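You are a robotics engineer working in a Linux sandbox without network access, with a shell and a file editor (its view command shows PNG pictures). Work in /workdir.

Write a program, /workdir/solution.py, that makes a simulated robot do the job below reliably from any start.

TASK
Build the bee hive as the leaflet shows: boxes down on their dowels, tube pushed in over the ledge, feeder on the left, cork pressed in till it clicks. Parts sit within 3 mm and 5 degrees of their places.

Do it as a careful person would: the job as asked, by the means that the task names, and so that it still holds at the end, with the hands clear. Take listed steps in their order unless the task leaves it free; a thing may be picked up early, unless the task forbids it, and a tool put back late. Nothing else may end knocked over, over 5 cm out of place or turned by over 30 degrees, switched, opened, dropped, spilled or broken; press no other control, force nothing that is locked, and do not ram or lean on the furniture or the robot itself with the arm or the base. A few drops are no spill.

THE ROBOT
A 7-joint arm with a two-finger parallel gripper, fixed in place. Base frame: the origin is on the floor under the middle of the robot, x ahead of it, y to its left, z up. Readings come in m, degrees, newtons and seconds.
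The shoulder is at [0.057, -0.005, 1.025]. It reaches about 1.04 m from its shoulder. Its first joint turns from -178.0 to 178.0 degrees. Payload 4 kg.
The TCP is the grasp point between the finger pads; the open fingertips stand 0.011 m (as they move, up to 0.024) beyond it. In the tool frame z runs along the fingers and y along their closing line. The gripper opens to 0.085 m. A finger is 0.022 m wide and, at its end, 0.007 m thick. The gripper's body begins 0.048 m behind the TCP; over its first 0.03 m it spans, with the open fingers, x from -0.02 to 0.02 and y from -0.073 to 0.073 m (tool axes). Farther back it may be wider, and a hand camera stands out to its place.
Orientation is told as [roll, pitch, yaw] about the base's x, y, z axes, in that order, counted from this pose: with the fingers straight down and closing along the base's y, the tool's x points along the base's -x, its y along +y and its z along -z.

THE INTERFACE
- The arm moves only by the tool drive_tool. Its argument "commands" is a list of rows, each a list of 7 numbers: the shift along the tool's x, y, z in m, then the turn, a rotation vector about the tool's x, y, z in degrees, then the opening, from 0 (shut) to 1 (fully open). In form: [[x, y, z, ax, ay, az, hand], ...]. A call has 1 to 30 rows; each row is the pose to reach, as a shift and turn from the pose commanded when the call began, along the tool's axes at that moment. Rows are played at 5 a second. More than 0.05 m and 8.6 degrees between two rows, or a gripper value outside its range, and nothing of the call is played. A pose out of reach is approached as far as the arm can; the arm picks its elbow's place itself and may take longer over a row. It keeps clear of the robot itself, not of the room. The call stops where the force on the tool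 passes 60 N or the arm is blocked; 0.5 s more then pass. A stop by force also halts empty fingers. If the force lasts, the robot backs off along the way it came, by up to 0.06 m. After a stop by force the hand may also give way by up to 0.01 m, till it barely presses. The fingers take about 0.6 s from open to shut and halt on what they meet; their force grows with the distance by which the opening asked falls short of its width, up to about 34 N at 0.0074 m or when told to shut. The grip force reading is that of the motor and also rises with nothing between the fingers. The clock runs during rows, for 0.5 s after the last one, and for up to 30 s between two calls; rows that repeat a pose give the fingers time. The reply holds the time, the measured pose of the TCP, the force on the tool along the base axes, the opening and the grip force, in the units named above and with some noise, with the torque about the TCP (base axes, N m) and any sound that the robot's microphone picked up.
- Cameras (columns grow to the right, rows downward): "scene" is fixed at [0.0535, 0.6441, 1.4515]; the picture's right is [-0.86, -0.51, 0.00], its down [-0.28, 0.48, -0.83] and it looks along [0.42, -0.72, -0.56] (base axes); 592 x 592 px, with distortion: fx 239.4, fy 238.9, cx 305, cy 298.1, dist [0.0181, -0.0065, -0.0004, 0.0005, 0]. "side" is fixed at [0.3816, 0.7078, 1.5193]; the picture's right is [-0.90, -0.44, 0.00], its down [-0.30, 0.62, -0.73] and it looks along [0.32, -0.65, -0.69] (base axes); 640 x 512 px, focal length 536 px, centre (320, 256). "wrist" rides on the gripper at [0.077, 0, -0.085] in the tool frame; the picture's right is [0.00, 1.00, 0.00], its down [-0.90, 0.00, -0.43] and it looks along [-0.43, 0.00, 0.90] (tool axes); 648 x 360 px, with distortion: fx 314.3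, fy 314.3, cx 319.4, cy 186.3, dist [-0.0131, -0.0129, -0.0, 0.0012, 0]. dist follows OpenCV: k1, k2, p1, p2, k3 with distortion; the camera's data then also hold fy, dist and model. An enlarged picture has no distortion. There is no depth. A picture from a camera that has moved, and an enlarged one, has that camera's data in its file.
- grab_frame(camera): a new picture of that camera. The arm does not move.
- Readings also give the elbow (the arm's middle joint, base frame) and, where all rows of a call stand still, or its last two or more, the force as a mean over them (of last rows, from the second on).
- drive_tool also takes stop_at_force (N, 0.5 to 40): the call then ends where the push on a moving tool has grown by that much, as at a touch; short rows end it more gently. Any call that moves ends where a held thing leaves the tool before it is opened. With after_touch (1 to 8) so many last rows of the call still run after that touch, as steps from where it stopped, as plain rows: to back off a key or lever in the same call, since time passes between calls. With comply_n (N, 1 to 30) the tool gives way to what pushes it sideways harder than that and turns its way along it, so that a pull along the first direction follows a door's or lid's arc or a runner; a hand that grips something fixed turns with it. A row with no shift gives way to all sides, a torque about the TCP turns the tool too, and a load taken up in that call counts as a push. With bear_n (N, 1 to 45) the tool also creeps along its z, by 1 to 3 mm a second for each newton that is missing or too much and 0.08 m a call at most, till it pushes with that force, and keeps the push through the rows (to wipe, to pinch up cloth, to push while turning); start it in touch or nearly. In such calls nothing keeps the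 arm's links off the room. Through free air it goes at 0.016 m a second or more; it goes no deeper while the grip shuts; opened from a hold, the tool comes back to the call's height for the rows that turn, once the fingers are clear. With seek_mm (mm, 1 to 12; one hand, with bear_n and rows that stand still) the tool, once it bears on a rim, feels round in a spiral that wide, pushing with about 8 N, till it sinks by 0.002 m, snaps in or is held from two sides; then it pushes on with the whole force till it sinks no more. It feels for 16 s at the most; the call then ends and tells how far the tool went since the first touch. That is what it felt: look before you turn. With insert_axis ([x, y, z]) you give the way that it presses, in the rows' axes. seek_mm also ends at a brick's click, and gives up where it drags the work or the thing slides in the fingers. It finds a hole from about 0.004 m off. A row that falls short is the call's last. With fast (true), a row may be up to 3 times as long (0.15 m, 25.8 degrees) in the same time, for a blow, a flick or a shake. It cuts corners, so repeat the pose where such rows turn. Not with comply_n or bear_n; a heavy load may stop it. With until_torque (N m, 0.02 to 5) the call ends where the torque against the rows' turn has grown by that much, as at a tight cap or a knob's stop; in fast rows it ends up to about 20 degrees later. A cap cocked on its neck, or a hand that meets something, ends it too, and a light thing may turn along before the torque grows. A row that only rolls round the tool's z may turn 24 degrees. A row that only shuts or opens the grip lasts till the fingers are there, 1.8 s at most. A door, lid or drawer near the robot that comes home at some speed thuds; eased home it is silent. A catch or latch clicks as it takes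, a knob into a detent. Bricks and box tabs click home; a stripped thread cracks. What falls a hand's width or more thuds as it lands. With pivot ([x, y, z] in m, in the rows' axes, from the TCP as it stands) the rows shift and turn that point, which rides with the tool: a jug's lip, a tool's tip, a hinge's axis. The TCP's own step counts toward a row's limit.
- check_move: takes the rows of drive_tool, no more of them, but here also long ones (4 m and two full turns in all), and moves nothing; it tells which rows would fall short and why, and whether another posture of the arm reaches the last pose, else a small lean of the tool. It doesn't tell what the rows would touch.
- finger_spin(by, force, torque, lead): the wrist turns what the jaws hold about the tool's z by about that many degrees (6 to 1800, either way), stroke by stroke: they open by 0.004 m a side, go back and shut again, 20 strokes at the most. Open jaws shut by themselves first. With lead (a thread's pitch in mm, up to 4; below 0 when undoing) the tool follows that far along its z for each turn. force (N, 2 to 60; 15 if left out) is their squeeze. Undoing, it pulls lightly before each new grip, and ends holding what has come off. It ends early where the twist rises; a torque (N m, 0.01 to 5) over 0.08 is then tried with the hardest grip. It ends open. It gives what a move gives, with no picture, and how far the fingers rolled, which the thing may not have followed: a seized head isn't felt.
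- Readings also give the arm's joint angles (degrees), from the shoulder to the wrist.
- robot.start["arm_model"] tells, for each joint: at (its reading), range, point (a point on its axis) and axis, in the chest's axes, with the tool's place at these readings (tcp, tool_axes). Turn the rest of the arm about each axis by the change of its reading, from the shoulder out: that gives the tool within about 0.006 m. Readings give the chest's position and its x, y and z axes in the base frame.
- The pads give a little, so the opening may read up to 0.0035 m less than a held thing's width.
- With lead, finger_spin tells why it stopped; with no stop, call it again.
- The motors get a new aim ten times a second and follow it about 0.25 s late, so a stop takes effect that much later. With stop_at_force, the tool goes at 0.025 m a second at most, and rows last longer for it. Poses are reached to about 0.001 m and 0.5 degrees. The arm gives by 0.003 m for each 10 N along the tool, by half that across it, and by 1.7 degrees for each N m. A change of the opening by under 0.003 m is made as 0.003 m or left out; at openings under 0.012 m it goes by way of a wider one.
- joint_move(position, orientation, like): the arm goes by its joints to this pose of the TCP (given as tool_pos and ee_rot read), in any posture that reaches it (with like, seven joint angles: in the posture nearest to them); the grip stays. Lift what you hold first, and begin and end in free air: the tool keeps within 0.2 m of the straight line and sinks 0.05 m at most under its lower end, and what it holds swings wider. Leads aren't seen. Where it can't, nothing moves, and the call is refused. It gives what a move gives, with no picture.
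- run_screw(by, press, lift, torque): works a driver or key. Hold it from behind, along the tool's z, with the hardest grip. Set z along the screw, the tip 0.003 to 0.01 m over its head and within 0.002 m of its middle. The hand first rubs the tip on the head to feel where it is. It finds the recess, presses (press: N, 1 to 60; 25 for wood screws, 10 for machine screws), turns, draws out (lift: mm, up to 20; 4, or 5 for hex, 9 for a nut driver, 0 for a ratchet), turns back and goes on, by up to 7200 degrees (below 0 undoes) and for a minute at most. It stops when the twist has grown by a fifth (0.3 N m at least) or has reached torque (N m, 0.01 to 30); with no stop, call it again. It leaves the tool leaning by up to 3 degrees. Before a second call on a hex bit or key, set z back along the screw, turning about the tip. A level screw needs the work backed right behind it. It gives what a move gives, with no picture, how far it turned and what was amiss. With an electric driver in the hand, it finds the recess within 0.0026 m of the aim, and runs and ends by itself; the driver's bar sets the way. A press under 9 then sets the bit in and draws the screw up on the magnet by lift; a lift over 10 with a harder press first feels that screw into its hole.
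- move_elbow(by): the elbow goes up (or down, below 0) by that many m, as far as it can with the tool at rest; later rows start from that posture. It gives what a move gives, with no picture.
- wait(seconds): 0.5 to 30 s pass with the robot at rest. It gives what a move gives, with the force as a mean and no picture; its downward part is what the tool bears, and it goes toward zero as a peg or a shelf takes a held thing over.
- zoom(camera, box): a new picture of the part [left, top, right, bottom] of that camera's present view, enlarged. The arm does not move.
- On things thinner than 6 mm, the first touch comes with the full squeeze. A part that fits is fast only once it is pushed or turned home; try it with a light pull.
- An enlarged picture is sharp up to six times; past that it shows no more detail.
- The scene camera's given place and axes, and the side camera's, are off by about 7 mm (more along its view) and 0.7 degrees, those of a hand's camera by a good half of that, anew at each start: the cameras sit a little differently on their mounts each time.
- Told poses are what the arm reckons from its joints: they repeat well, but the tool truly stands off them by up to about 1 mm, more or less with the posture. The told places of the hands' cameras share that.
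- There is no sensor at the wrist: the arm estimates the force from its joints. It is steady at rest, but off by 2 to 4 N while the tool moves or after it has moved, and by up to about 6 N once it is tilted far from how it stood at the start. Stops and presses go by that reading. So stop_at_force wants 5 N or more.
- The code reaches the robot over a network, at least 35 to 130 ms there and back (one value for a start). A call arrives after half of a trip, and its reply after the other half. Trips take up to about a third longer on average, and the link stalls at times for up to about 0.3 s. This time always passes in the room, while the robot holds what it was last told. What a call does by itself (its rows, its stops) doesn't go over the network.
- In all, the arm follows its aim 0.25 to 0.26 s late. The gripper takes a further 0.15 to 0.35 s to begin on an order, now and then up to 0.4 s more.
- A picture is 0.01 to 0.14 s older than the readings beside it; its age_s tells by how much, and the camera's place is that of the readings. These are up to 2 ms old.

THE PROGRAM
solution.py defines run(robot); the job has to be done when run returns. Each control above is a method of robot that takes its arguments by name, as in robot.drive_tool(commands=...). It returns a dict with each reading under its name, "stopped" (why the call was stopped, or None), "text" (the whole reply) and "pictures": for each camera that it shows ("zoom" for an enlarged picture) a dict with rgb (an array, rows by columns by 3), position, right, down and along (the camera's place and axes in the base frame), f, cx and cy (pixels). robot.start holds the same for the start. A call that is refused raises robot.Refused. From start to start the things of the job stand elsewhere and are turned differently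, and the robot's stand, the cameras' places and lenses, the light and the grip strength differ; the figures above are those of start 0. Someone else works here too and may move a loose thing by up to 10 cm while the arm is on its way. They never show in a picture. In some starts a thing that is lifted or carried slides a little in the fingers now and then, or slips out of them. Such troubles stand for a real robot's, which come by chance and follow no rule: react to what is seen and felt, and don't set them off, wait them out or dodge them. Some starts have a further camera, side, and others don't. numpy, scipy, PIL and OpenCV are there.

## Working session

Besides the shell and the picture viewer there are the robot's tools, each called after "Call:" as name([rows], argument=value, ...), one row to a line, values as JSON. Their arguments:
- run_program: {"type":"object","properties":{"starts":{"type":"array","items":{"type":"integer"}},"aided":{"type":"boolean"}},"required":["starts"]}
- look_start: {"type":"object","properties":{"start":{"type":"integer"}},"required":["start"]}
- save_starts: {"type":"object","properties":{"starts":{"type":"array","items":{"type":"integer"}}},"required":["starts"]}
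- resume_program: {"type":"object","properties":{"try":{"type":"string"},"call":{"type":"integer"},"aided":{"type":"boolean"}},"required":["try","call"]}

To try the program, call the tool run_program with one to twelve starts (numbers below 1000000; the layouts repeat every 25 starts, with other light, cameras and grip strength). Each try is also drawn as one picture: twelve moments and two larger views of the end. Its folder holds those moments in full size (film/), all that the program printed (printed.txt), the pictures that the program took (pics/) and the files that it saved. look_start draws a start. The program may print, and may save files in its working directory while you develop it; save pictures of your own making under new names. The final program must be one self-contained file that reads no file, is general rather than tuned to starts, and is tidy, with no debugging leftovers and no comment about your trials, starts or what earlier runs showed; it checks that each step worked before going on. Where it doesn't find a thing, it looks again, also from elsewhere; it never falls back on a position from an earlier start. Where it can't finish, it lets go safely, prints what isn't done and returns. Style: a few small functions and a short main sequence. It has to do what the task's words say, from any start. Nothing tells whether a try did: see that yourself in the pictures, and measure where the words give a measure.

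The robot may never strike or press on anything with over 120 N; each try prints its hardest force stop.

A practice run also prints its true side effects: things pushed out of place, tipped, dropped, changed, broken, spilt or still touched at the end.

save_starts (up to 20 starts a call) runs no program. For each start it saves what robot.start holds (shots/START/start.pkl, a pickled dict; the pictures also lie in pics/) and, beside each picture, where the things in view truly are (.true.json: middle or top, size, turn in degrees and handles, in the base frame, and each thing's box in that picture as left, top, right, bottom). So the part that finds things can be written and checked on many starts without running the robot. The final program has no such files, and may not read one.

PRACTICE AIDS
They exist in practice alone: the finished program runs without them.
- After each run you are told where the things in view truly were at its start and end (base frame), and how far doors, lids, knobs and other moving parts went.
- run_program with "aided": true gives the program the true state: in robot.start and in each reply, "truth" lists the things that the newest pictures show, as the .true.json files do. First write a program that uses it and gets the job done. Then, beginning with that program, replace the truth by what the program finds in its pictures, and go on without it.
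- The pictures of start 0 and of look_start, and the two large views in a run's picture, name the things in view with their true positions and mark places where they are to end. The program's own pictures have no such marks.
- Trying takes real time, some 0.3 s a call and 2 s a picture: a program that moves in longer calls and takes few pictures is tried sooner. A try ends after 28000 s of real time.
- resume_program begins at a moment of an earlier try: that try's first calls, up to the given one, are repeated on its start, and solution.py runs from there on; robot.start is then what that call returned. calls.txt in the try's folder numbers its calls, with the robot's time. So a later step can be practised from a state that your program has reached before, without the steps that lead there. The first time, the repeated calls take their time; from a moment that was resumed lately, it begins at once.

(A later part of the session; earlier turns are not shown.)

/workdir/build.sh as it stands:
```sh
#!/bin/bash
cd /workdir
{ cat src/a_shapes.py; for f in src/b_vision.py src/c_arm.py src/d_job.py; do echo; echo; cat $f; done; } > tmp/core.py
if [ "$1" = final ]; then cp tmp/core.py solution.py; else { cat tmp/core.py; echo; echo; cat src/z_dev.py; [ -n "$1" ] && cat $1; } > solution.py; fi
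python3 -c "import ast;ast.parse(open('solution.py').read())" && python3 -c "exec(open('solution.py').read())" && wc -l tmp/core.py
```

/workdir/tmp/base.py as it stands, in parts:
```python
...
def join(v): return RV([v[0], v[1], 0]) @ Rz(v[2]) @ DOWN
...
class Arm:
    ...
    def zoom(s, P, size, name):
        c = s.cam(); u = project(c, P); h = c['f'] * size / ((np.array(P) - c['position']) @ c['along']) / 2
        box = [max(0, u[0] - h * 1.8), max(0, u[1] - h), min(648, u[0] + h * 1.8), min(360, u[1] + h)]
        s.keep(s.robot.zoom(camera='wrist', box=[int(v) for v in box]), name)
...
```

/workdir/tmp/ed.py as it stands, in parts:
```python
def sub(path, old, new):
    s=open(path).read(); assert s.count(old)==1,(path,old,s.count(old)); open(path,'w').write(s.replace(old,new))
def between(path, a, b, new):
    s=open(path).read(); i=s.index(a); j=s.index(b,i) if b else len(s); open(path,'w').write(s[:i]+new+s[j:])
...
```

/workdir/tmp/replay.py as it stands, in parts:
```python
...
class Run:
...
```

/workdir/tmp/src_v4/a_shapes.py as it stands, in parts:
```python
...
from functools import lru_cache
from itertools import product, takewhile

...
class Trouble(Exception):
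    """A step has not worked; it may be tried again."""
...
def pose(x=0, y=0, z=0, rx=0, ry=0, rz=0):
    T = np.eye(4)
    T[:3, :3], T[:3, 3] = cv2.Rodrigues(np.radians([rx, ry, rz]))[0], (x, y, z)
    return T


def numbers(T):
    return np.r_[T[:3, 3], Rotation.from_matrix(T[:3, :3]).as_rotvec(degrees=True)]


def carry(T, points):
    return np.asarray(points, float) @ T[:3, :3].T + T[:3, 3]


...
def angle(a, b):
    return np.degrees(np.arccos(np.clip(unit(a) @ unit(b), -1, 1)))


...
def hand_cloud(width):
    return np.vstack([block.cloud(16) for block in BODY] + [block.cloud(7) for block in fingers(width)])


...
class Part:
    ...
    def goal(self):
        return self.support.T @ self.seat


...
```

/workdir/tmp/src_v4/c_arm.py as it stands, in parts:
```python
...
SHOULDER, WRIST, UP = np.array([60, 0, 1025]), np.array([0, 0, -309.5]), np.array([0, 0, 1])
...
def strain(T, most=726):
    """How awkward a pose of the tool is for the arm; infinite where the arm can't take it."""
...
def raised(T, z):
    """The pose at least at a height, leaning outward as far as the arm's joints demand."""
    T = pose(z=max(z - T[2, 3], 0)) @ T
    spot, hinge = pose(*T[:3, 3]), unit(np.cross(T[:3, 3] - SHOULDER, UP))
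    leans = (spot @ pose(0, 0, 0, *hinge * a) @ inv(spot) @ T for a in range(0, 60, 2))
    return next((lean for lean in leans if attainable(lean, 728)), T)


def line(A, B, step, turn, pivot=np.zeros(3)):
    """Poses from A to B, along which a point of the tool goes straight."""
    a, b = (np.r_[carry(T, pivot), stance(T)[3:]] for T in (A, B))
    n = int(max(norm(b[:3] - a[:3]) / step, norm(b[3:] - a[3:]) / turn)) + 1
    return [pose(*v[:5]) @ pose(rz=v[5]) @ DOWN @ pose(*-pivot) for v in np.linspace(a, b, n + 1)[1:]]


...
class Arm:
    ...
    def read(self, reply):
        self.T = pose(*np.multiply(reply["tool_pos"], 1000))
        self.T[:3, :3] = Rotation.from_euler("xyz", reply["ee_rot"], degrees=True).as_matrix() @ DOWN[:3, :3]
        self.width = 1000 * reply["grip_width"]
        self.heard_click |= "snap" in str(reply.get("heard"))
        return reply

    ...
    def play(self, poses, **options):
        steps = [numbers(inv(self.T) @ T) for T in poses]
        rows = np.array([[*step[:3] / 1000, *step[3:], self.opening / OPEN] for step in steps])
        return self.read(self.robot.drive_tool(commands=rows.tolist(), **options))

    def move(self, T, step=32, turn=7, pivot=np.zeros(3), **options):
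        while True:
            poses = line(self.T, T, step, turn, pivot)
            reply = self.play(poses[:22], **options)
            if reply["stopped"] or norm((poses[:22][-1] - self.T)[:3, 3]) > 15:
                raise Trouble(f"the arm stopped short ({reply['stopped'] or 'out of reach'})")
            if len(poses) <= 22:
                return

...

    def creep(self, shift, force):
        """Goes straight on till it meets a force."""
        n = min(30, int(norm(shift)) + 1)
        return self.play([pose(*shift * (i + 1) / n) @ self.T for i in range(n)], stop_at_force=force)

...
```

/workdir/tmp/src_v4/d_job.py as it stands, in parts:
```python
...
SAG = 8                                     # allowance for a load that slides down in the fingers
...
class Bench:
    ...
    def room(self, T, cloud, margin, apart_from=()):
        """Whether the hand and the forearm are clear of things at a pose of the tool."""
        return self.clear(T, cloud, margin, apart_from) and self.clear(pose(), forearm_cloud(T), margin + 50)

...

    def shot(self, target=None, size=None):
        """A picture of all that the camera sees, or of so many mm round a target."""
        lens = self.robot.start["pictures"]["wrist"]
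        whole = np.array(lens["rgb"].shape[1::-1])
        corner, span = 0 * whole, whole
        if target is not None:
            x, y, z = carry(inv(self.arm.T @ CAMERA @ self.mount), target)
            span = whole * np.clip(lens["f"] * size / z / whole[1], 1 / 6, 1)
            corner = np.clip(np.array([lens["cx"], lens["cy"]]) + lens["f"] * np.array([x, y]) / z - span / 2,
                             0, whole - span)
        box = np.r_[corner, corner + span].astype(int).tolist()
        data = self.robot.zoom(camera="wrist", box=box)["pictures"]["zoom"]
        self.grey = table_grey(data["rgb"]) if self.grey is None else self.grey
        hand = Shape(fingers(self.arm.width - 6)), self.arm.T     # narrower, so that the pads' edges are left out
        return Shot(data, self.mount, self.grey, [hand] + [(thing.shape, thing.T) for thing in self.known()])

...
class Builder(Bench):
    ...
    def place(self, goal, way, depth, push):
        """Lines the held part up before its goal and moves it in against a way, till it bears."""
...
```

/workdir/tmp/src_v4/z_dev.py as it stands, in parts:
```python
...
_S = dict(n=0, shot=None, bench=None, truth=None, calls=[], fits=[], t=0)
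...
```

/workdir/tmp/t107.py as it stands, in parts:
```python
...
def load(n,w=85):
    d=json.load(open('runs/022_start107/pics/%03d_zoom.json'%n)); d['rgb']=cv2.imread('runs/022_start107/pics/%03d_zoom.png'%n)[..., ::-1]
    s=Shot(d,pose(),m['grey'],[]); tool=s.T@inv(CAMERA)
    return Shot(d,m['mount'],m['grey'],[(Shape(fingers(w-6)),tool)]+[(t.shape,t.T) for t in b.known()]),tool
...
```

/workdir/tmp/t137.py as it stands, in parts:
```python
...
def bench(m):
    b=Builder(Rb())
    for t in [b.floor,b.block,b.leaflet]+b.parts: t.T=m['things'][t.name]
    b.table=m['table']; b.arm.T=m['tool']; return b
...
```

```bash
cd /workdir && cat > solution.py <<'EOF'
def run(robot):
    print(robot.start['text'])
    for t in robot.start.get('truth') or []: print(t['name'], t['centre'], t['yaw'], t['tilt'])
    for i in range(6):
        r = robot.zoom(camera='side', box=[160, 128, 480, 384]) if i % 2 == 0 else robot.zoom(camera='wrist', box=[0, 0, 648, 360])
        print(r.get('time'), [(t['centre'], t['yaw'], t['tilt']) for t in r.get('truth') or [] if 'tube' in t['name']])
EOF
```

```text
(no output)
```

Call:
resume_program(try="030_start213", call=100, aided=true)

```text
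start 213: the program ran to its end; ended at 229 s after 6 calls; force stops 0; side effects: none; picture: runs/031_start213/film.png
truly, at the start (base frame, m): blue nest box middle [0.489, 0.13, 0.77], turned -87.0 degrees; green brood box middle [0.683, 0.122, 0.77], turned 79.0 degrees; yellow honey box middle [0.509, -0.269, 0.763], turned -28.0 degrees; yellow honey box middle [0.77, -0.19, 0.763], turned -83.0 degrees; red hive lid middle [0.625, -0.492, 0.759], turned -121.0 degrees; syrup feeder middle [0.559, 0.389, 0.77], turned 96.0 degrees; bamboo entrance tube middle [0.449, 0.291, 0.75], turned -72.0 degrees; cork middle [0.512, 0.299, 0.755], turned -155.0 degrees; feeder block middle [0.62, 0.28, 0.751], turned -90.0 degrees
truly, at the end (base frame, m): blue nest box middle [0.571, -0.06, 0.8], turned -90.0 degrees; green brood box middle [0.683, 0.122, 0.77], turned 79.0 degrees; yellow honey box middle [0.509, -0.269, 0.763], turned -28.0 degrees; yellow honey box middle [0.77, -0.19, 0.763], turned -83.0 degrees; red hive lid middle [0.625, -0.492, 0.759], turned -121.0 degrees; syrup feeder middle [0.559, 0.389, 0.77], turned 96.0 degrees; bamboo entrance tube middle [0.173, -0.012, 0.056], turned 48.0 degrees; cork middle [0.512, 0.299, 0.755], turned -155.0 degrees
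time: 228.4
tool_pos: [0.5609, 0.0001, 1.2347]
ee_rot: [0.2, 34.8, -179.9]
wrist_force: [-1.6, 1.4, -0.1]
ft_torque: [-0.18, -0.2, -0.26]
grip_width: 0.0
gripper_force: 25.1
joint angles: [-11.4, 2.1, -11.9, 79.9, 0.9, 63.2, -0.5]
elbow: [0.073, -0.0079, 1.445]
joints allow a turn about the tool's z of: [170.0, -170.0]
chest position: [0.0, -0.0001, 1.0249]
chest axes: [[1.0, 0.0, 0.0], [0.0, 1.0, 0.0], [0.0, 0.0, 1.0]]
heard: thud
blue nest box [0.571, -0.06, 0.8] -90.0 0
green brood box [0.683, 0.122, 0.77] 79.0 0
yellow honey box [0.509, -0.269, 0.763] -28.0 0
yellow honey box [0.77, -0.19, 0.763] -83.0 0
red hive lid [0.625, -0.492, 0.759] -121.0 0
syrup feeder [0.559, 0.389, 0.77] 96.0 0
bamboo entrance tube [0.173, -0.012, 0.056] 48.0 45
cork [0.512, 0.299, 0.755] -155.0 0
None [([0.173, -0.012, 0.056], 48.0, 45)]
None [([0.173, -0.012, 0.056], 48.0, 45)]
None [([0.173, -0.012, 0.056], 48.0, 45)]
None [([0.173, -0.012, 0.056], 48.0, 45)]
None [([0.173, -0.012, 0.056], 48.0, 45)]
None [([0.173, -0.012, 0.056], 48.0, 45)]
```

```bash
cd /workdir && cp tmp/final_v4.py solution.py && grep -h "DROP entrance" runs/026_*/log.txt | cut -c1-220; grep -h "calibrate" runs/017_start1/log.txt | cut -c1-200
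```

```text
[108   225] DROP entrance tube at [-22. 109.  56.] -> [(array([-193.,  238.,  -19.]), 13)]
[ 86   175] DROP entrance tube at [-35.  36.  56.] -> [(array([ 152.,  534., -760.]), 175)]
[ 95   191] DROP entrance tube at [-31. 169.  58.] -> [(array([-105.,  171.,  -20.]), 23)]
[ 23    48] calibrate ('mount', array([ 2.08,  0.84, -0.47, -0.1 , -0.09,  0.14]), 'floor', array([719.41,  40.27, 770.55,   0.  ,   0.  ,  -0.26])) fits [0.94 0.95 1.  ] cpu 17.5
```

```bash
cd /workdir && cat > solution.py <<'EOF'
def run(robot):
    print(robot.start['text'])
    for t in robot.start.get('truth') or []: print(t['name'], t['centre'], t['yaw'], t['tilt'])
    for i in range(10):
        r = robot.grab_frame(camera='side' if i % 2 else 'wrist')
        print(r.get('time'), [(t['centre'], t['yaw'], t['tilt']) for t in r.get('truth') or [] if 'tube' in t['name']])
EOF
```

```text
(no output)
```

Call:
resume_program(try="030_start213", call=98, aided=true)

```text
start 213: the program ran to its end; ended at 225 s after 10 calls; force stops 0; side effects: none; picture: runs/032_start213/film.png
truly, at the start (base frame, m): blue nest box middle [0.489, 0.13, 0.77], turned -87.0 degrees; green brood box middle [0.683, 0.122, 0.77], turned 79.0 degrees; yellow honey box middle [0.509, -0.269, 0.763], turned -28.0 degrees; yellow honey box middle [0.77, -0.19, 0.763], turned -83.0 degrees; red hive lid middle [0.625, -0.492, 0.759], turned -121.0 degrees; syrup feeder middle [0.559, 0.389, 0.77], turned 96.0 degrees; bamboo entrance tube middle [0.449, 0.291, 0.75], turned -72.0 degrees; cork middle [0.512, 0.299, 0.755], turned -155.0 degrees; feeder block middle [0.62, 0.28, 0.751], turned -90.0 degrees
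truly, at the end (base frame, m): blue nest box middle [0.571, -0.06, 0.8], turned -90.0 degrees; green brood box middle [0.683, 0.122, 0.77], turned 79.0 degrees; yellow honey box middle [0.509, -0.269, 0.763], turned -28.0 degrees; yellow honey box middle [0.77, -0.19, 0.763], turned -83.0 degrees; red hive lid middle [0.625, -0.492, 0.759], turned -121.0 degrees; syrup feeder middle [0.559, 0.389, 0.77], turned 96.0 degrees; bamboo entrance tube middle [0.307, -0.047, 0.405], turned -159.0 degrees; cork middle [0.512, 0.299, 0.755], turned -155.0 degrees; feeder block middle [0.62, 0.28, 0.751], turned -90.0 degrees
time: 224.2
tool_pos: [0.4464, -0.0607, 0.8155]
ee_rot: [0.4, 0.0, -179.9]
wrist_force: [0.9, 0.7, -0.1]
ft_torque: [0.01, 0.19, -0.13]
grip_width: 0.0
gripper_force: 25.1
joint angles: [-14.1, 31.2, -7.3, 115.1, 7.5, 34.1, 1.8]
elbow: [0.27, -0.0579, 1.385]
joints allow a turn about the tool's z of: [250.0, -230.0]
chest position: [0.0001, -0.0001, 1.0249]
chest axes: [[1.0, 0.0, -0.0001], [0.0, 1.0, 0.0], [0.0001, 0.0, 1.0]]
stopped in row 11: the held thing left the tool; the commanded pose is now the measured one
blue nest box [0.571, -0.06, 0.8] -90.0 0
green brood box [0.683, 0.122, 0.77] 79.0 0
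yellow honey box [0.509, -0.269, 0.763] -28.0 0
yellow honey box [0.77, -0.19, 0.763] -83.0 0
red hive lid [0.625, -0.492, 0.759] -121.0 0
syrup feeder [0.559, 0.389, 0.77] 96.0 0
bamboo entrance tube [0.433, 0.009, 0.764] 43.0 171
cork [0.512, 0.299, 0.755] -155.0 0
feeder block [0.62, 0.28, 0.751] -90.0 0
None [([0.426, 0.003, 0.755], 51.0, 124)]
None [([0.414, -0.008, 0.751], -139.0, 37)]
None [([0.404, -0.016, 0.751], -140.0, 33)]
None [([0.397, -0.022, 0.751], -140.0, 81)]
None [([0.389, -0.029, 0.751], 40.0, 138)]
None [([0.382, -0.035, 0.751], 40.0, 174)]
None [([0.374, -0.04, 0.751], 46.0, 124)]
None [([0.365, -0.044, 0.749], 174.0, 74)]
None [([0.346, -0.046, 0.706], -164.0, 58)]
None [([0.317, -0.046, 0.524], -96.0, 149)]
```

```bash
cd /workdir && cp tmp/final_v4.py solution.py; ls runs | tail -2; ls runs/032_start213/pics
```

```text
031_start213
032_start213
126_wrist.json
126_wrist.png
128_side.json
128_side.png
129_wrist.json
129_wrist.png
130_side.json
130_side.png
131_wrist.json
131_wrist.png
132_side.json
132_side.png
133_wrist.json
133_wrist.png
134_side.json
134_side.png
135_wrist.json
135_wrist.png
136_side.json
136_side.png
```

```bash
cd /workdir && cat tmp/ed.py; grep -n "def route" -A36 src/d_job.py | head -5; diff -r src tmp/src_v4 && echo srcsame; cat tmp/t_route.py | head -50
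```

```text
def sub(path, old, new):
    s=open(path).read(); assert s.count(old)==1,(path,old,s.count(old)); open(path,'w').write(s.replace(old,new))
def between(path, a, b, new):
    s=open(path).read(); i=s.index(a); j=s.index(b,i) if b else len(s); open(path,'w').write(s[:i]+new+s[j:])
A,B,C,D,Z='src/a_shapes.py','src/b_vision.py','src/c_arm.py','src/d_job.py','src/z_dev.py'
43:    def route(self, goal):
44-        """Stops that lead up, over and down, no higher than needed; a load stays low for as long as it has room."""
45-        start, cloud, pivot = self.arm.T, hand_cloud(round(self.arm.width)), np.zeros(3)
46-        lowest, berth, corners = self.table + 170, 18, [goal]
47-
srcsame
exec(open('tmp/t137.py').read().replace("if __name__=='__main__':","if 0:"))
import os
b=bench(Run('runs/026_start137').shots[178])
for i,p in enumerate(b.parts):
    for j,q in enumerate(b.parts): q.T=q.goal if j<i else None
    print(p.name, np.mean([b.clear(pose(*np.random.randn(3)*0.7)@p.goal,p.core,-2,[p]) for _ in range(50)]),end='; ')
print()
for d in sorted(glob.glob('runs/024_*'))[:12]:
    r=Run(d); ks=sorted(r.shots); out=[]
    for a,c in zip(ks,ks[1:]):
        if r.shots[c]['load'] and not r.shots[a]['load']:
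            b=bench(r.shots[a]); n=r.shots[c]['load']; p=next(q for q in b.parts if q.name==n)
            b.load,b.grasp=p,r.shots[c]['grasp']; b.arm.width=r.shots[c]['width']
            b.arm.T=raised(pose(z=30)@r.shots[a]['tool']@pose(z=50),0); goal=r.shots[c]['tool']
            t=time.time(); stops,_=b.route(goal)
            cs=[carry(s@inv(b.grasp),p.shape.middle)-b.floor.T[:3,3] for s in stops]
            out.append('%s %+.0f%s'%(n[:4],max(c_[2] for c_ in cs)-cs[-1][2],'c' if norm(cs[2]-cs[3])>5 else ''))
            if n[:4]=='entr': out.append(str([c_.round().astype(int).tolist() for c_ in (cs[0],cs[2])]))
    print(d[-3:],' '.join(out))
```

```bash
cd /workdir && cat > tmp/e7.py <<'EOF'
exec(open('tmp/ed.py').read())
sub(A, "from itertools import product, takewhile", "from itertools import count, product, takewhile")
between(C, "    def move(self, T,", "    def creep(", '''    def follow(self, poses, **options):
        reply = self.play(poses, **options)
        if reply["stopped"] or norm((poses[-1] - self.T)[:3, 3]) > 15:
            raise Trouble(f"the arm stopped short ({reply['stopped'] or 'out of reach'})")

    def move(self, T, step=32, turn=7, pivot=np.zeros(3), **options):
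        while True:
            poses = line(self.T, T, step, turn, pivot)
            self.follow(poses[:22], **options)
            if len(poses) <= 22:
                return

    def settle(self, T):
        """Goes the last bit slowly and comes to rest."""
        self.follow(line(self.T, T, 8, 3) + [T] * 2)

''')
between(D, "    def route(self, goal):", "    def shot(", '''    def passable(self, T, cloud, margin):
        return self.room(T, cloud, margin) and carry(T, cloud)[:, 2].min() > self.table + min(margin, 10)

    def route(self, goal):
        """Stops that lead up, over and down, no higher than needed; a load stays low for as long as it has room."""
        start, cloud, pivot = self.arm.T, hand_cloud(round(self.arm.width)), np.zeros(3)
        lowest, berth, corners = self.table + 170, 18, [goal]
        if self.load:
            points = carry(inv(self.grasp), self.load.shape.points)
            cloud, pivot = np.vstack([cloud, points, points + SAG * UP]), points.mean(0)
            level = line(start, pose(z=min(start[2, 3] - goal[2, 3], 0)) @ goal, 12, 5, pivot)
            level = list(takewhile(lambda T: strain(T) < np.inf and self.passable(T, cloud, 10), level))
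            start = next((T for T in level[:2:-1] if self.passable(T, cloud, 40)), start)
            corner = raised(pose(y=start[1, 3] - goal[1, 3]) @ goal, 0)
            lowest, berth, corners = self.table, 10, [goal] + [corner] * int(strain(corner, 730) < np.inf)
        for z, corner in product(max(lowest, min(start[2, 3], goal[2, 3])) + np.arange(0, 420, 10), corners):
            stops = [start, raised(start, z), raised(corner, z), raised(goal, z), goal]
            if all(self.passable(T, cloud, margin) for A, B, margin in zip(stops[1:], stops[2:], (berth, berth, 0))
                   for T in line(A, B, 12, 5, pivot)):
                return stops, pivot
        raise Trouble("there is no free way")

    def lowered(self, stops, pivot):
        """Close-set poses through the stops, brought down to a finger's breadth above what lies beneath the load."""
        cloud = np.vstack([hand_cloud(round(self.arm.width)), carry(inv(self.grasp), self.load.shape.points)])

        def lowest(T):
            lower = (pose(z=-drop) @ T for drop in count(2, 2))
            return [T, *takewhile(lambda T: strain(T) < np.inf and self.passable(T, cloud, 10), lower)][-1]
        way = [lowest(T) for A, B in zip(stops, stops[1:]) for T in line(A, B, 8, 4, pivot)]
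        way, rows = np.array([stops[0], *way, stops[-1]]), np.arange(len(way) + 2)
        way[:, 2, 3] = np.max(way[:, 2, 3] - 12 * abs(rows - rows[:, None]), axis=1)
        return way

    def travel(self, goal):
        """Takes the hand to a pose; a part that could roll off the table is carried slowly, and low if it may be."""
        (stops, pivot), rolls = self.route(goal), self.load and self.load.shape.turned
        if rolls and goal[2, 3] < self.table + 120:
            way = self.lowered([self.arm.T] + stops, pivot)
            for poses in np.array_split(way, len(way) // 30 + 1):
                self.arm.follow(poses)
        else:
            for stop in stops:
                if norm(numbers(inv(self.arm.T) @ stop)) > 4:
                    self.arm.move(stop, 18 if rolls else 32, pivot=pivot)
        self.arm.settle(goal)

''')
EOF
python3 tmp/e7.py && ./build.sh && cat tmp/t137.py | head -20
```

```text
1101 tmp/core.py
exec(open('tmp/replay.py').read())
class Rb:
    start=dict(tool_pos=[0.4,0,1],ee_rot=[0,0,0],grip_width=0.085)
def bench(m):
    b=Builder(Rb())
    for t in [b.floor,b.block,b.leaflet]+b.parts: t.T=m['things'][t.name]
    b.table=m['table']; b.arm.T=m['tool']; return b
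if __name__=='__main__':
    b=bench(Run('runs/026_start137').shots[178])
    for p in b.parts:
        for q in b.parts: q.T=q.goal
        print(p.name, np.mean([b.clear(pose(*np.random.randn(3)*0.7)@p.goal,p.core,-2,[p]) for _ in range(50)]))
```

```bash
cd /workdir && cat > tmp/t_low.py <<'EOF'
exec(open('tmp/t137.py').read().replace("if __name__=='__main__':","if 0:"))
import matplotlib; matplotlib.use('Agg')
EOF
python3 -c "import matplotlib" 2>&1; cat > tmp/t_low.py <<'EOF'
exec(open('tmp/t137.py').read().replace("if __name__=='__main__':","if 0:"))
for d in sorted(glob.glob('runs/024_*'))[:12]:
    r=Run(d); ks=sorted(r.shots); out=[]
    for a,c in zip(ks,ks[1:]):
        if r.shots[c]['load'] and not r.shots[a]['load']:
            b=bench(r.shots[a]); n=r.shots[c]['load']; p=next(q for q in b.parts if q.name==n)
            b.load,b.grasp=p,r.shots[c]['grasp']; b.arm.width=r.shots[c]['width']
            b.arm.T=raised(pose(z=30)@r.shots[a]['tool']@pose(z=50),0); goal=r.shots[c]['tool']
            if not (p.shape.turned and goal[2,3]<b.table+120): continue
            t=time.time(); stops,pivot=b.route(goal); way=b.lowered([b.arm.T]+stops,pivot); t=time.time()-t
            cs=np.array([carry(s@inv(b.grasp),p.shape.middle)-b.floor.T[:3,3] for s in way])+[0,0,30-10.5]
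            st=np.array([numbers(inv(A)@B) for A,B in zip(way,way[1:])])
            print(d[-3:],n,'%.1fs'%t,len(way),'max step %.0f %.1f'%(norm(st[:,:3],axis=1).max(),norm(st[:,3:],axis=1).max()))
            print('    ',' '.join('%d,%d,%d'%tuple(c_) for c_ in cs[::2]))
EOF
python3 tmp/t_low.py
```

```text
Traceback (most recent call last):
  File "<string>", line 1, in <module>
    import matplotlib
ModuleNotFoundError: No module named 'matplotlib'
112 entrance tube 3.1s 61 max step 14 2.1
     -36,386,30 -39,371,10 -41,355,10 -44,340,10 -47,325,10 -50,310,10 -53,294,10 -55,279,10 -58,264,10 -61,248,10 -64,233,10 -67,218,10 -69,202,10 -72,187,10 -72,187,11 -79,187,10 -93,186,10 -106,184,10 -106,169,10 -106,154,10 -106,138,10 -106,123,10 -106,108,18 -106,92,20 -106,77,20 -106,62,32 -106,46,38 -106,31,40 -106,15,40 -106,0,40 -106,0,44
113 entrance tube 2.7s 52 max step 14 0.4
     -119,350,30 -119,334,10 -118,318,10 -118,303,10 -117,287,10 -117,272,10 -116,256,10 -115,240,10 -115,225,10 -114,209,10 -114,193,10 -113,186,10 -113,186,10 -113,170,10 -112,154,10 -112,139,10 -111,123,10 -111,107,18 -110,92,20 -110,76,20 -109,61,32 -108,45,38 -108,29,40 -107,14,40 -107,-1,40 -107,-1,40
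114 entrance tube 2.8s 59 max step 14 3.2
     -88,389,29 -88,373,11 -89,357,11 -90,341,11 -91,325,11 -92,309,11 -93,293,11 -93,277,11 -94,261,11 -95,245,11 -96,229,11 -97,213,11 -98,197,11 -98,181,11 -99,165,11 -99,165,11 -101,166,11 -106,168,11 -108,160,11 -108,144,11 -108,128,11 -108,112,17 -108,96,19 -108,80,21 -108,64,31 -108,48,37 -108,32,39 -108,16,39 -108,0,39 -108,0,44
115 entrance tube 2.6s 50 max step 14 1.5
     -94,326,30 -94,311,10 -95,295,10 -96,280,10 -97,264,10 -97,249,10 -98,233,10 -99,218,10 -99,202,10 -100,187,10 -100,187,11 -104,187,10 -109,180,10 -109,164,10 -109,149,10 -109,133,10 -109,118,14 -109,102,18 -109,86,20 -109,71,20 -109,55,36 -109,40,40 -109,24,40 -109,9,40 -109,1,39
116 entrance tube 2.5s 55 max step 14 0.4
     -131,376,28 -130,360,10 -129,344,10 -128,328,10 -127,312,10 -126,296,10 -125,280,10 -124,264,10 -123,248,10 -122,232,11 -121,217,11 -120,201,11 -119,185,11 -118,169,11 -117,153,11 -117,153,10 -117,145,11 -116,130,11 -115,114,13 -114,99,19 -113,84,21 -112,69,21 -111,53,37 -111,38,39 -110,23,39 -109,7,39 -108,0,39 -108,0,44
117 entrance tube 2.8s 55 max step 14 0.5
     -116,373,29 -116,358,11 -116,342,11 -115,326,11 -115,311,11 -114,295,11 -114,280,11 -113,264,11 -113,248,11 -113,233,11 -112,217,11 -112,201,11 -111,186,11 -111,186,10 -111,178,11 -111,162,11 -110,147,11 -110,131,11 -110,116,17 -109,100,19 -109,84,21 -108,69,21 -108,53,37 -107,38,39 -107,22,39 -107,6,39 -106,0,39 -106,0,45
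118 entrance tube 2.8s 57 max step 14 0.3
     -102,389,29 -103,373,11 -103,358,11 -103,342,11 -103,327,11 -103,312,11 -103,296,11 -104,281,11 -104,265,11 -104,250,11 -104,235,11 -104,219,11 -104,204,11 -105,188,11 -105,188,11 -105,181,11 -105,165,11 -105,149,11 -105,134,11 -105,118,13 -106,102,19 -106,86,21 -106,71,21 -106,55,37 -106,39,39 -106,24,39 -107,8,39 -107,0,39 -107,0,45
119 entrance tube 2.5s 54 max step 14 0.2
     -134,364,29 -133,348,11 -132,332,11 -131,317,11 -130,301,11 -128,286,11 -127,270,11 -126,255,11 -125,239,11 -124,223,11 -123,208,11 -122,192,11 -121,177,11 -120,161,11 -119,153,10 -119,153,11 -118,138,11 -117,123,11 -116,108,17 -115,93,21 -114,77,21 -113,62,31 -112,47,37 -111,32,39 -110,17,39 -109,1,39 -109,1,40
119 feeder 2.0s 48 max step 12 3.9
     22,169,37 22,169,37 22,169,61 22,169,77 22,169,93 22,169,109 22,169,125 22,169,141 22,169,149 22,169,149 22,169,149 22,169,149 22,169,149 22,169,149 23,169,125 23,169,101 23,169,77 23,169,70 23,169,71 23,169,72 23,169,71 23,169,57 23,169,42 23,169,27
120 entrance tube 2.7s 54 max step 14 0.4
     -139,368,30 -137,353,10 -136,337,10 -135,321,10 -133,305,10 -132,289,10 -131,273,10 -129,257,10 -128,242,10 -127,226,10 -125,210,10 -124,194,10 -123,178,10 -121,162,10 -121,154,10 -121,154,10 -119,139,10 -118,124,10 -117,108,18 -115,93,20 -114,77,20 -113,62,26 -112,46,38 -110,31,40 -109,15,40 -108,0,40 -108,0,39
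121 entrance tube 2.8s 56 max step 14 0.4
     -140,384,30 -139,368,10 -138,352,10 -136,336,10 -135,320,10 -134,305,10 -132,289,10 -131,273,10 -129,257,10 -128,241,10 -127,225,10 -125,210,10 -124,194,10 -122,178,10 -121,162,10 -121,162,11 -120,155,10 -119,139,10 -118,123,10 -116,108,18 -115,92,20 -113,77,20 -112,61,32 -111,46,36 -109,30,40 -108,15,40 -107,0,40 -107,0,40
122 entrance tube 2.5s 45 max step 14 0.0
     -106,289,28 -106,274,10 -106,259,10 -106,244,10 -106,229,10 -106,214,11 -106,199,11 -106,184,11 -106,184,10 -106,177,11 -107,161,11 -107,146,11 -107,130,11 -107,115,13 -107,100,19 -107,84,21 -107,69,21 -107,53,37 -107,38,39 -108,22,39 -108,7,39 -108,0,39 -108,0,44
123 entrance tube 3.4s 57 max step 14 0.2
     -105,390,30 -105,390,11 -105,390,10 -105,374,10 -105,358,32 -105,342,40 -105,326,40 -105,310,40 -106,294,38 -106,278,32 -106,262,10 -106,246,10 -106,230,10 -106,214,10 -106,199,10 -106,183,10 -106,167,10 -107,151,10 -107,135,10 -107,119,12 -107,103,18 -107,87,20 -107,71,20 -107,55,36 -107,39,40 -107,23,40 -107,7,40 -108,0,40 -108,0,45
```

Call:
run_program(starts=[213,201,221,106,9,127], aided=true)

```text
start 213: the program ran to its end; ended at 719 s after 338 calls; force stops 0; side effects: none; picture: runs/033_start213/film.png
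truly, at the start (base frame, m): blue nest box middle [0.489, 0.13, 0.77], turned -87.0 degrees; green brood box middle [0.683, 0.122, 0.77], turned 79.0 degrees; yellow honey box middle [0.509, -0.269, 0.763], turned -28.0 degrees; yellow honey box middle [0.77, -0.19, 0.763], turned -83.0 degrees; red hive lid middle [0.625, -0.492, 0.759], turned -121.0 degrees; syrup feeder middle [0.559, 0.389, 0.77], turned 96.0 degrees; bamboo entrance tube middle [0.449, 0.291, 0.75], turned -72.0 degrees; cork middle [0.512, 0.299, 0.755], turned -155.0 degrees; feeder block middle [0.62, 0.28, 0.751], turned -90.0 degrees
truly, at the end (base frame, m): blue nest box middle [0.57, -0.06, 0.8], turned -90.0 degrees; green brood box middle [0.57, -0.06, 0.85], turned 90.0 degrees; yellow honey box middle [0.57, -0.06, 0.928], turned -90.0 degrees; yellow honey box middle [0.57, -0.06, 0.893], turned -90.0 degrees; red hive lid middle [0.571, -0.06, 0.959], turned -90.0 degrees; syrup feeder middle [0.571, -0.024, 0.974], turned -23.0 degrees; bamboo entrance tube middle [0.499, -0.06, 0.795], turned -107.0 degrees; cork middle [0.571, -0.096, 0.963], turned 114.0 degrees
entrance tube: it has been moved
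entrance tube: it is not where it was
lid: the arm stopped short (stopped in row 4: the held thing left the tool; the commanded pose is now the measured one)
lid: the arm stopped short (stopped in row 1: the held thing left the tool; the commanded pose is now the measured one)
The hive is built.
built 8 calls 338 time 718.9 cpu 236

start 201: the program ran to its end; ended at 627 s after 303 calls; force stops 0; side effects: none; picture: runs/033_start201/film.png
truly, at the start (base frame, m): blue nest box middle [0.628, 0.206, 0.77], turned 92.0 degrees; green brood box middle [0.861, 0.221, 0.77], turned -136.0 degrees; yellow honey box middle [0.631, -0.13, 0.763], turned 2.0 degrees; yellow honey box middle [0.876, -0.119, 0.763], turned -12.0 degrees; red hive lid middle [0.649, -0.344, 0.759], turned 175.0 degrees; syrup feeder middle [0.607, 0.47, 0.77], turned 48.0 degrees; bamboo entrance tube middle [0.633, 0.396, 0.75], turned -71.0 degrees; cork middle [0.701, 0.343, 0.755], turned -133.0 degrees
truly, at the end (base frame, m): blue nest box middle [0.72, 0.04, 0.8], turned -90.0 degrees; green brood box middle [0.72, 0.04, 0.85], turned -90.0 degrees; yellow honey box middle [0.72, 0.04, 0.928], turned -90.0 degrees; yellow honey box middle [0.72, 0.04, 0.893], turned -90.0 degrees; red hive lid middle [0.72, 0.04, 0.959], turned -90.0 degrees; syrup feeder middle [0.72, 0.077, 0.974], turned 80.0 degrees; bamboo entrance tube middle [0.649, 0.04, 0.795], turned 95.0 degrees; cork middle [0.72, 0.004, 0.963], turned -110.0 degrees
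entrance tube: it has been moved
entrance tube: it is not where it was
The hive is built.
built 8 calls 303 time 626.9 cpu 176

start 221: the program ran to its end; ended at 647 s after 302 calls; force stops 0; side effects: none; picture: runs/033_start221/film.png
truly, at the start (base frame, m): blue nest box middle [0.474, 0.201, 0.77], turned -85.0 degrees; green brood box middle [0.715, 0.153, 0.77], turned 46.0 degrees; yellow honey box middle [0.509, -0.205, 0.763], turned -72.0 degrees; yellow honey box middle [0.789, -0.143, 0.763], turned -45.0 degrees; red hive lid middle [0.558, -0.416, 0.759], turned 88.0 degrees; syrup feeder middle [0.526, 0.32, 0.77], turned 105.0 degrees; bamboo entrance tube middle [0.428, 0.373, 0.75], turned -71.0 degrees; cork middle [0.613, 0.47, 0.755], turned 100.0 degrees
truly, at the end (base frame, m): blue nest box middle [0.57, -0.01, 0.8], turned -90.0 degrees; green brood box middle [0.57, -0.01, 0.85], turned -90.0 degrees; yellow honey box middle [0.57, -0.01, 0.928], turned -90.0 degrees; yellow honey box middle [0.57, -0.01, 0.893], turned -90.0 degrees; red hive lid middle [0.57, -0.01, 0.959], turned -90.0 degrees; syrup feeder middle [0.57, 0.027, 0.974], turned 152.0 degrees; bamboo entrance tube middle [0.499, -0.01, 0.795], turned -89.0 degrees; cork middle [0.57, -0.046, 0.963], turned 112.0 degrees
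The hive is built.
built 8 calls 302 time 646.8 cpu 226

start 106: the program ran to its end; ended at 604 s after 291 calls; force stops 0; side effects: none; picture: runs/033_start106/film.png
truly, at the start (base frame, m): blue nest box middle [0.473, 0.229, 0.77], turned -77.0 degrees; green brood box middle [0.697, 0.232, 0.77], turned -87.0 degrees; yellow honey box middle [0.484, -0.163, 0.763], turned 102.0 degrees; yellow honey box middle [0.715, -0.125, 0.763], turned -16.0 degrees; red hive lid middle [0.633, -0.374, 0.759], turned 156.0 degrees; syrup feeder middle [0.504, 0.503, 0.77], turned -176.0 degrees; bamboo entrance tube middle [0.524, 0.423, 0.75], turned -97.0 degrees; cork middle [0.464, 0.39, 0.755], turned -101.0 degrees
truly, at the end (base frame, m): blue nest box middle [0.57, 0.039, 0.8], turned -90.0 degrees; green brood box middle [0.57, 0.04, 0.85], turned -90.0 degrees; yellow honey box middle [0.57, 0.04, 0.928], turned 90.0 degrees; yellow honey box middle [0.57, 0.04, 0.893], turned -90.0 degrees; red hive lid middle [0.57, 0.04, 0.959], turned -90.0 degrees; syrup feeder middle [0.571, 0.076, 0.974], turned -150.0 degrees; bamboo entrance tube middle [0.5, 0.039, 0.795], turned -89.0 degrees; cork middle [0.57, 0.004, 0.963], turned -91.0 degrees
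The hive is built.
built 8 calls 291 time 604.1 cpu 177

start 9: the program ran to its end; ended at 685 s after 315 calls; force stops 0; side effects: none; picture: runs/033_start9/film.png
truly, at the start (base frame, m): blue nest box middle [0.463, 0.307, 0.77], turned -1.0 degrees; green brood box middle [0.666, 0.26, 0.77], turned -104.0 degrees; yellow honey box middle [0.539, -0.175, 0.763], turned -92.0 degrees; yellow honey box middle [0.784, -0.032, 0.763], turned -129.0 degrees; red hive lid middle [0.572, -0.399, 0.759], turned 134.0 degrees; syrup feeder middle [0.705, 0.402, 0.757], turned -151.0 degrees; bamboo entrance tube middle [0.428, 0.455, 0.75], turned -80.0 degrees; cork middle [0.527, 0.462, 0.755], turned 111.0 degrees
truly, at the end (base frame, m): blue nest box middle [0.57, 0.09, 0.8], turned -90.0 degrees; green brood box middle [0.57, 0.09, 0.85], turned -90.0 degrees; yellow honey box middle [0.57, 0.09, 0.928], turned -90.0 degrees; yellow honey box middle [0.57, 0.09, 0.893], turned -90.0 degrees; red hive lid middle [0.57, 0.09, 0.959], turned -90.0 degrees; syrup feeder middle [0.57, 0.125, 0.974], turned 155.0 degrees; bamboo entrance tube middle [0.499, 0.09, 0.795], turned -87.0 degrees; cork middle [0.57, 0.054, 0.963], turned 131.0 degrees
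The hive is built.
built 8 calls 315 time 684.6 cpu 220

start 127: the program ran to its end; ended at 702 s after 333 calls; force stops 0; side effects: none; picture: runs/033_start127/film.png
truly, at the start (base frame, m): blue nest box middle [0.522, 0.223, 0.77], turned -92.0 degrees; green brood box middle [0.709, 0.208, 0.77], turned -86.0 degrees; yellow honey box middle [0.534, -0.199, 0.763], turned -83.0 degrees; yellow honey box middle [0.804, -0.171, 0.763], turned -140.0 degrees; red hive lid middle [0.604, -0.384, 0.759], turned -178.0 degrees; syrup feeder middle [0.784, 0.342, 0.77], turned 57.0 degrees; bamboo entrance tube middle [0.564, 0.343, 0.75], turned -105.0 degrees; cork middle [0.646, 0.445, 0.755], turned -118.0 degrees
truly, at the end (base frame, m): blue nest box middle [0.621, -0.01, 0.8], turned -90.0 degrees; green brood box middle [0.621, -0.01, 0.85], turned -90.0 degrees; yellow honey box middle [0.621, -0.01, 0.928], turned -90.0 degrees; yellow honey box middle [0.621, -0.01, 0.893], turned -90.0 degrees; red hive lid middle [0.621, -0.01, 0.959], turned -90.0 degrees; syrup feeder middle [0.621, 0.025, 0.974], turned -32.0 degrees; bamboo entrance tube middle [0.55, -0.011, 0.795], turned -87.0 degrees; cork middle [0.621, -0.046, 0.963], turned -94.0 degrees
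lid: the arm stopped short (stopped in row 4: the held thing left the tool; the commanded pose is now the measured one)
lid: the arm stopped short (stopped in row 6: the held thing left the tool; the commanded pose is now the measured one)
lid: it has been moved
The hive is built.
built 8 calls 333 time 702.3 cpu 226
```

```bash
cd /workdir && grep "locate entrance" runs/033_start213/log.txt runs/033_start201/log.txt | sed -E 's/ +/ /g' | cut -c1-250; for r in 028_start201 022_start106 030_start221; do echo == $r; awk '{printf "%s:%s:%s ", $1,$2,substr($4,1,1)}' runs/$r/calls.txt | cut -d' ' -f62-135; echo; done
```

```text
runs/033_start213/log.txt:[ 85 196] locate entrance tube at [ 473.11 298.96 749.65 117.67 18.42 -117.69] off goal [-40.96 360. 50.46 -0.07 -27.42 177.36] err [-0.64 0.01 -0.35] yawerr 179.8 tilt 15 fits [0.98 0.98 0.99] cpu 2.5
runs/033_start213/log.txt:[103 228] locate entrance tube at [ 420.83 214.57 749.91 -117.99 17.89 118.01] off goal [-41.47 275.81 103.05 0.18 27.22 177.39] err [ 0. 0.28 -1.09] yawerr 178.8 tilt 89 fits [0.97 0.97 0.97] cpu 5.4
runs/033_start213/log.txt:[137 297] locate entrance tube at [524.07 -60.16 793.96 -0.22 -90.04 0.63] off goal [-0.06 0.3 0.8 0.05 -0.01 0. ] err [-1.93 -0.27 -1.06] yawerr 111.6 tilt 77 fits [0.66 0.66] cpu 0.5
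runs/033_start201/log.txt:[ 71 161] locate entrance tube at [ 655.46 405.84 751.82 117.13 19.33 -117.14] off goal [-43.42 364.66 23.88 -0. -30.4 177.18] err [-2.16 1.49 1.83] yawerr 179.8 tilt 15 fits [0.97 0.97 0.97] cpu 2.5
runs/033_start201/log.txt:[ 92 198] locate entrance tube at [605.12 289.56 752.22 -98.25 44.7 98.24] off goal [-43.47 247.75 72.73 0.18 73.41 164.14] err [0.04 1.16 1.21] yawerr 179.1 tilt 129 fits [0.92 0.93 0.93] cpu 4.5
runs/033_start201/log.txt:[125 261] locate entrance tube at [675.11 40.23 796.22 -0.71 -90.07 -0.35] off goal [-0.5 -0.84 -0.47 0.06 -0.04 0. ] err [-0.88 0.54 1.19] yawerr -79.2 tilt 128 fits [0.72 0.72] cpu 0.5
== 028_start201
62:150.4:d 63:151.7:d 64:155.1:d 65:156.3:d 66:158.1:d 67:158.2:z 68:162.1:d 69:163.1:d 70:164.3:d 71:164.4:z 72:166.3:z 73:169.9:d 74:171.0:d 75:173.2:d 76:174.4:d 77:175.6:d 78:175.7:z 79:178.5:d 80:179.7:d 81:181.3:d 82:182.7:d 83:185.6:d 84:186.6:d 85:187.6:d 86:190.5:d 87:192.5:d 88:195.3:d 89:196.5:d 90:199.1:d 91:199.1:z 92:199.5:z 93:201.1:z 94:202.6:z 95:204.1:z 96:211.2:d 97:213.2:d 98:213.2:z 99:213.6:z 100:214.8:z 101:216.3:z 102:217.8:z 103:219.3:z 104:227.3:d 105:229.3:d 106:229.4:z 107:229.7:z 108:231.3:z 109:232.5:z 110:234.1:z 111:235.6:z 112:237.2:z 113:238.4:z 114:245.3:d 115:246.5:d 116:246.6:z 117:246.9:z 118:254.5:d 119:255.7:d 120:255.8:z 121:256.1:z 122:257.5:z 123:265.3:d 124:266.5:d 125:266.6:z 126:266.9:z 127:268.2:z 128:269.6:z 129:271.1:z 130:276.0:d 131:277.2:d 132:277.3:z 133:277.6:z 134:279.0:z 135:280.5:z

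== 022_start106
62:132.8:d 63:134.0:d 64:135.4:d 65:136.6:d 66:138.5:d 67:138.6:z 68:143.1:d 69:145.1:d 70:145.2:z 71:147.3:z 72:150.9:d 73:152.3:d 74:153.5:d 75:154.7:d 76:154.8:z 77:157.7:d 78:158.9:d 79:160.5:d 80:161.9:d 81:164.3:d 82:165.6:d 83:167.3:d 84:168.4:d 85:171.2:d 86:172.4:d 87:174.6:d 88:174.7:z 89:175.1:z 90:176.8:z 91:178.7:z 92:186.7:d 93:187.9:d 94:188.0:z 95:188.4:z 96:190.2:z 97:200.9:d 98:202.1:d 99:202.2:z 100:202.6:z 101:203.9:z 102:205.5:z 103:207.1:z 104:208.9:z 105:210.6:z 106:212.3:z 107:222.2:d 108:223.4:d 109:223.5:z 110:223.9:z 111:231.8:d 112:233.0:d 113:233.1:z 114:233.5:z 115:235.0:z 116:236.7:z 117:238.5:z 118:246.4:d 119:247.7:d 120:247.8:z 121:248.2:z 122:256.8:d 123:258.0:d 124:258.1:z 125:258.5:z 126:260.3:z 127:262.0:z 128:263.4:z 129:273.7:d 130:274.7:d 131:275.9:d 132:276.0:z 133:276.5:z 134:278.2:z 135:279.9:z

== 030_start221
62:159.0:d 63:160.1:d 64:160.2:z 65:163.3:d 66:164.4:d 67:166.0:d 68:167.3:d 69:168.3:d 70:170.5:d 71:171.7:d 72:171.7:z 73:174.3:d 74:174.4:z 75:181.2:d 76:182.7:d 77:184.2:d 78:185.5:d 79:186.8:d 80:187.9:d 81:189.7:d 82:189.7:z 83:194.0:d 84:195.2:d 85:195.2:z 86:197.3:z 87:201.9:d 88:203.5:d 89:204.6:d 90:205.8:d 91:205.8:z 92:207.4:d 93:209.0:d 94:210.1:d 95:211.9:d 96:211.9:z 97:218.6:d 98:220.5:d 99:220.6:z 100:220.9:z 101:222.4:z 102:230.8:d 103:232.0:d 104:232.0:z 105:232.3:z 106:233.7:z 107:235.1:z 108:240.2:d 109:242.1:d 110:242.1:z 111:244.1:z 112:249.4:d 113:254.5:d 114:255.7:d 115:256.9:d 116:258.0:d 117:258.1:z 118:260.8:d 119:262.0:d 120:263.5:d 121:264.9:d 122:267.8:d 123:268.7:d 124:271.2:d 125:272.7:d 126:276.0:d 127:277.2:d 128:279.1:d 129:279.2:z 130:279.5:z 131:287.4:d 132:288.5:d 133:288.6:z 134:295.0:z 135:299.8:d
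```

```bash
cd /workdir && cat > tmp/mk_res.py <<'EOF'
import pickle, sys, numpy as np
d = sys.argv[1]
x = pickle.load(open(f'runs/{d}/calls.pkl', 'rb')); sh = x['shots']
k = min(k for k in sh if sh[k]['load'] == 'entrance tube'); m = sh[k]
L = lambda T: None if T is None else np.round(T, 5).tolist()
open('tmp/res.py', 'w').write(f'''
_init = Builder.__init__
def _init2(self, robot):
    _init(self, robot)
    things = {({n: L(T) for n, T in m['things'].items()})!r}
    for t in [self.floor, self.block, self.leaflet] + self.parts: t.T = None if things[t.name] is None else np.array(things[t.name])
    self.mount, self.grey, self.table, self.calibrated = np.array({L(m['mount'])}), np.array({L(m['grey'])}), {m['table']}, True
    self.parts[0].loose = False
    p = self.parts[1]; self.load, self.grasp, self.girth = p, np.array({L(m['grasp'])}), 21
    self.arm.opening = 0; p.T = self.arm.T @ inv(self.grasp); self.origin = pose(z=-30) @ p.T
    _S['bench'] = self
    for q in self.parts[2:]: q.loose = False
    g = min((p.goal @ pose(rz=a) for a in p.spins), key=lambda g: angle((g @ self.grasp)[:3, 2], -UP))
    try: self.place(g, g[:3, 2], p.depth, p.push)
    except Trouble as e:
        print('first carry:', e, self.arm.T[:3, 3] - self.floor.T[:3, 3])
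        for i in range(5):
            r = self.robot.grab_frame(camera='wrist')
            print([((np.array(t['centre']) * 1000 - self.floor.T[:3, 3]).round(), t['yaw'], t['tilt']) for t in r.get('truth') or [] if 'tube' in t['name']])
            self.robot.wait(seconds=0.5)
Builder.__init__ = _init2
''')
EOF
python3 tmp/mk_res.py 033_start213 && ./build.sh tmp/res.py
```

```text
1101 tmp/core.py
```

Call:
resume_program(try="030_start213", call=95, aided=true)

```text
start 213: the program ran to its end; ended at 232 s after 3 calls; force stops 0; side effects: hive tube is still touched; picture: runs/034_start213/film.png
truly, at the start (base frame, m): blue nest box middle [0.489, 0.13, 0.77], turned -87.0 degrees; green brood box middle [0.683, 0.122, 0.77], turned 79.0 degrees; yellow honey box middle [0.509, -0.269, 0.763], turned -28.0 degrees; yellow honey box middle [0.77, -0.19, 0.763], turned -83.0 degrees; red hive lid middle [0.625, -0.492, 0.759], turned -121.0 degrees; syrup feeder middle [0.559, 0.389, 0.77], turned 96.0 degrees; bamboo entrance tube middle [0.449, 0.291, 0.75], turned -72.0 degrees; cork middle [0.512, 0.299, 0.755], turned -155.0 degrees; feeder block middle [0.62, 0.28, 0.751], turned -90.0 degrees
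truly, at the end (base frame, m): blue nest box middle [0.571, -0.061, 0.8], turned -90.0 degrees; green brood box middle [0.683, 0.122, 0.77], turned 79.0 degrees; yellow honey box middle [0.509, -0.269, 0.763], turned -28.0 degrees; yellow honey box middle [0.77, -0.19, 0.763], turned -83.0 degrees; red hive lid middle [0.625, -0.492, 0.759], turned -121.0 degrees; syrup feeder middle [0.559, 0.389, 0.77], turned 96.0 degrees; bamboo entrance tube middle [0.474, -0.055, 0.781], turned 92.0 degrees; cork middle [0.512, 0.299, 0.755], turned -155.0 degrees; feeder block middle [0.62, 0.28, 0.751], turned -90.0 degrees
first carry: the arm stopped short (stopped in row 25: the held thing left the tool; the commanded pose is now the measured one) [-124.76   -3.78   44.47]
(robot))
         ~~~~^^^^^^^^^^^^^^^
  File "solution.py", line 1086, in run
    builder = Builder(robot)
  File "solution.py", line 1200, in _init2
    r = self.robot.grab_frame(camera='wrist')
  File "solution.py", line 1133, in call
    _log('   ', name, {k: v for k, v in kw.items() if k != 'commands'}, 'pos', r['tool_pos'], 'F', r['wrist_force'], 'M', r['ft_torque'], 'w', r['grip_width'], 'STOP' if r.get('stopped') else '', ' | '.join(odd).replace('the force on the tool changed by as much as was asked; the commanded pose now lies on the row\'s line, as far along', 'touch'))
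                                                                               ~^^^^^^^^^^^^
KeyError: 'tool_pos'

built 7 calls 3 time 231.6 cpu 3
```

```bash
cd /workdir && python3 tmp/mk_res.py 033_start201 && ./build.sh tmp/res.py
```

```text
1101 tmp/core.py
```

Call:
resume_program(try="028_start201", call=82, aided=true)

```text
start 201: the program ran to its end; ended at 198 s after 3 calls; force stops 0; side effects: hive tube is still touched; picture: runs/035_start201/film.png
truly, at the start (base frame, m): blue nest box middle [0.628, 0.206, 0.77], turned 92.0 degrees; green brood box middle [0.861, 0.221, 0.77], turned -136.0 degrees; yellow honey box middle [0.631, -0.13, 0.763], turned 2.0 degrees; yellow honey box middle [0.876, -0.119, 0.763], turned -12.0 degrees; red hive lid middle [0.649, -0.344, 0.759], turned 175.0 degrees; syrup feeder middle [0.607, 0.47, 0.77], turned 48.0 degrees; bamboo entrance tube middle [0.633, 0.396, 0.75], turned -71.0 degrees; cork middle [0.701, 0.343, 0.755], turned -133.0 degrees
truly, at the end (base frame, m): blue nest box middle [0.721, 0.039, 0.8], turned -90.0 degrees; green brood box middle [0.861, 0.221, 0.77], turned -136.0 degrees; yellow honey box middle [0.631, -0.13, 0.763], turned 2.0 degrees; yellow honey box middle [0.876, -0.119, 0.763], turned -12.0 degrees; red hive lid middle [0.649, -0.344, 0.759], turned 175.0 degrees; syrup feeder middle [0.607, 0.47, 0.77], turned 48.0 degrees; bamboo entrance tube middle [0.624, 0.043, 0.788], turned -94.0 degrees; cork middle [0.701, 0.343, 0.755], turned -133.0 degrees; feeder block middle [0.77, 0.38, 0.751], turned -90.0 degrees
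~~~~~~^^^^^^^^^^^^^^^^^^^^^^^^^^^^^^
  File "solution.py", line 1007, in place
    self.check_hold()
    ~~~~~~~~~~~~~~~^^
  File "solution.py", line 1146, in g
    try: r = f(self, *a, **k)
             ~^^^^^^^^^^^^^^^
  File "solution.py", line 1173, in _ch2
    _S['g0'] = self.grasp; return _ch(self, *a)
                                  ~~~^^^^^^^^^^
  File "solution.py", line 976, in check_hold
    shot = self.shot(part.centre, 90 if part.small else 300)
  File "solution.py", line 1160, in _shot2
    s = _shot(self, *a); import sys
  File "solution.py", line 739, in shot
    lens = self.robot.start["pictures"]["wrist"]
           ~~~~~~~~~~~~~~~~~~~~~~~~~~~~^^^^^^^^^
KeyError: 'wrist'

built 7 calls 3 time 198.3 cpu 3
```

```bash
cd /workdir && python3 tmp/mk_res.py 033_start106 && ./build.sh tmp/res.py
```

```text
1101 tmp/core.py
```

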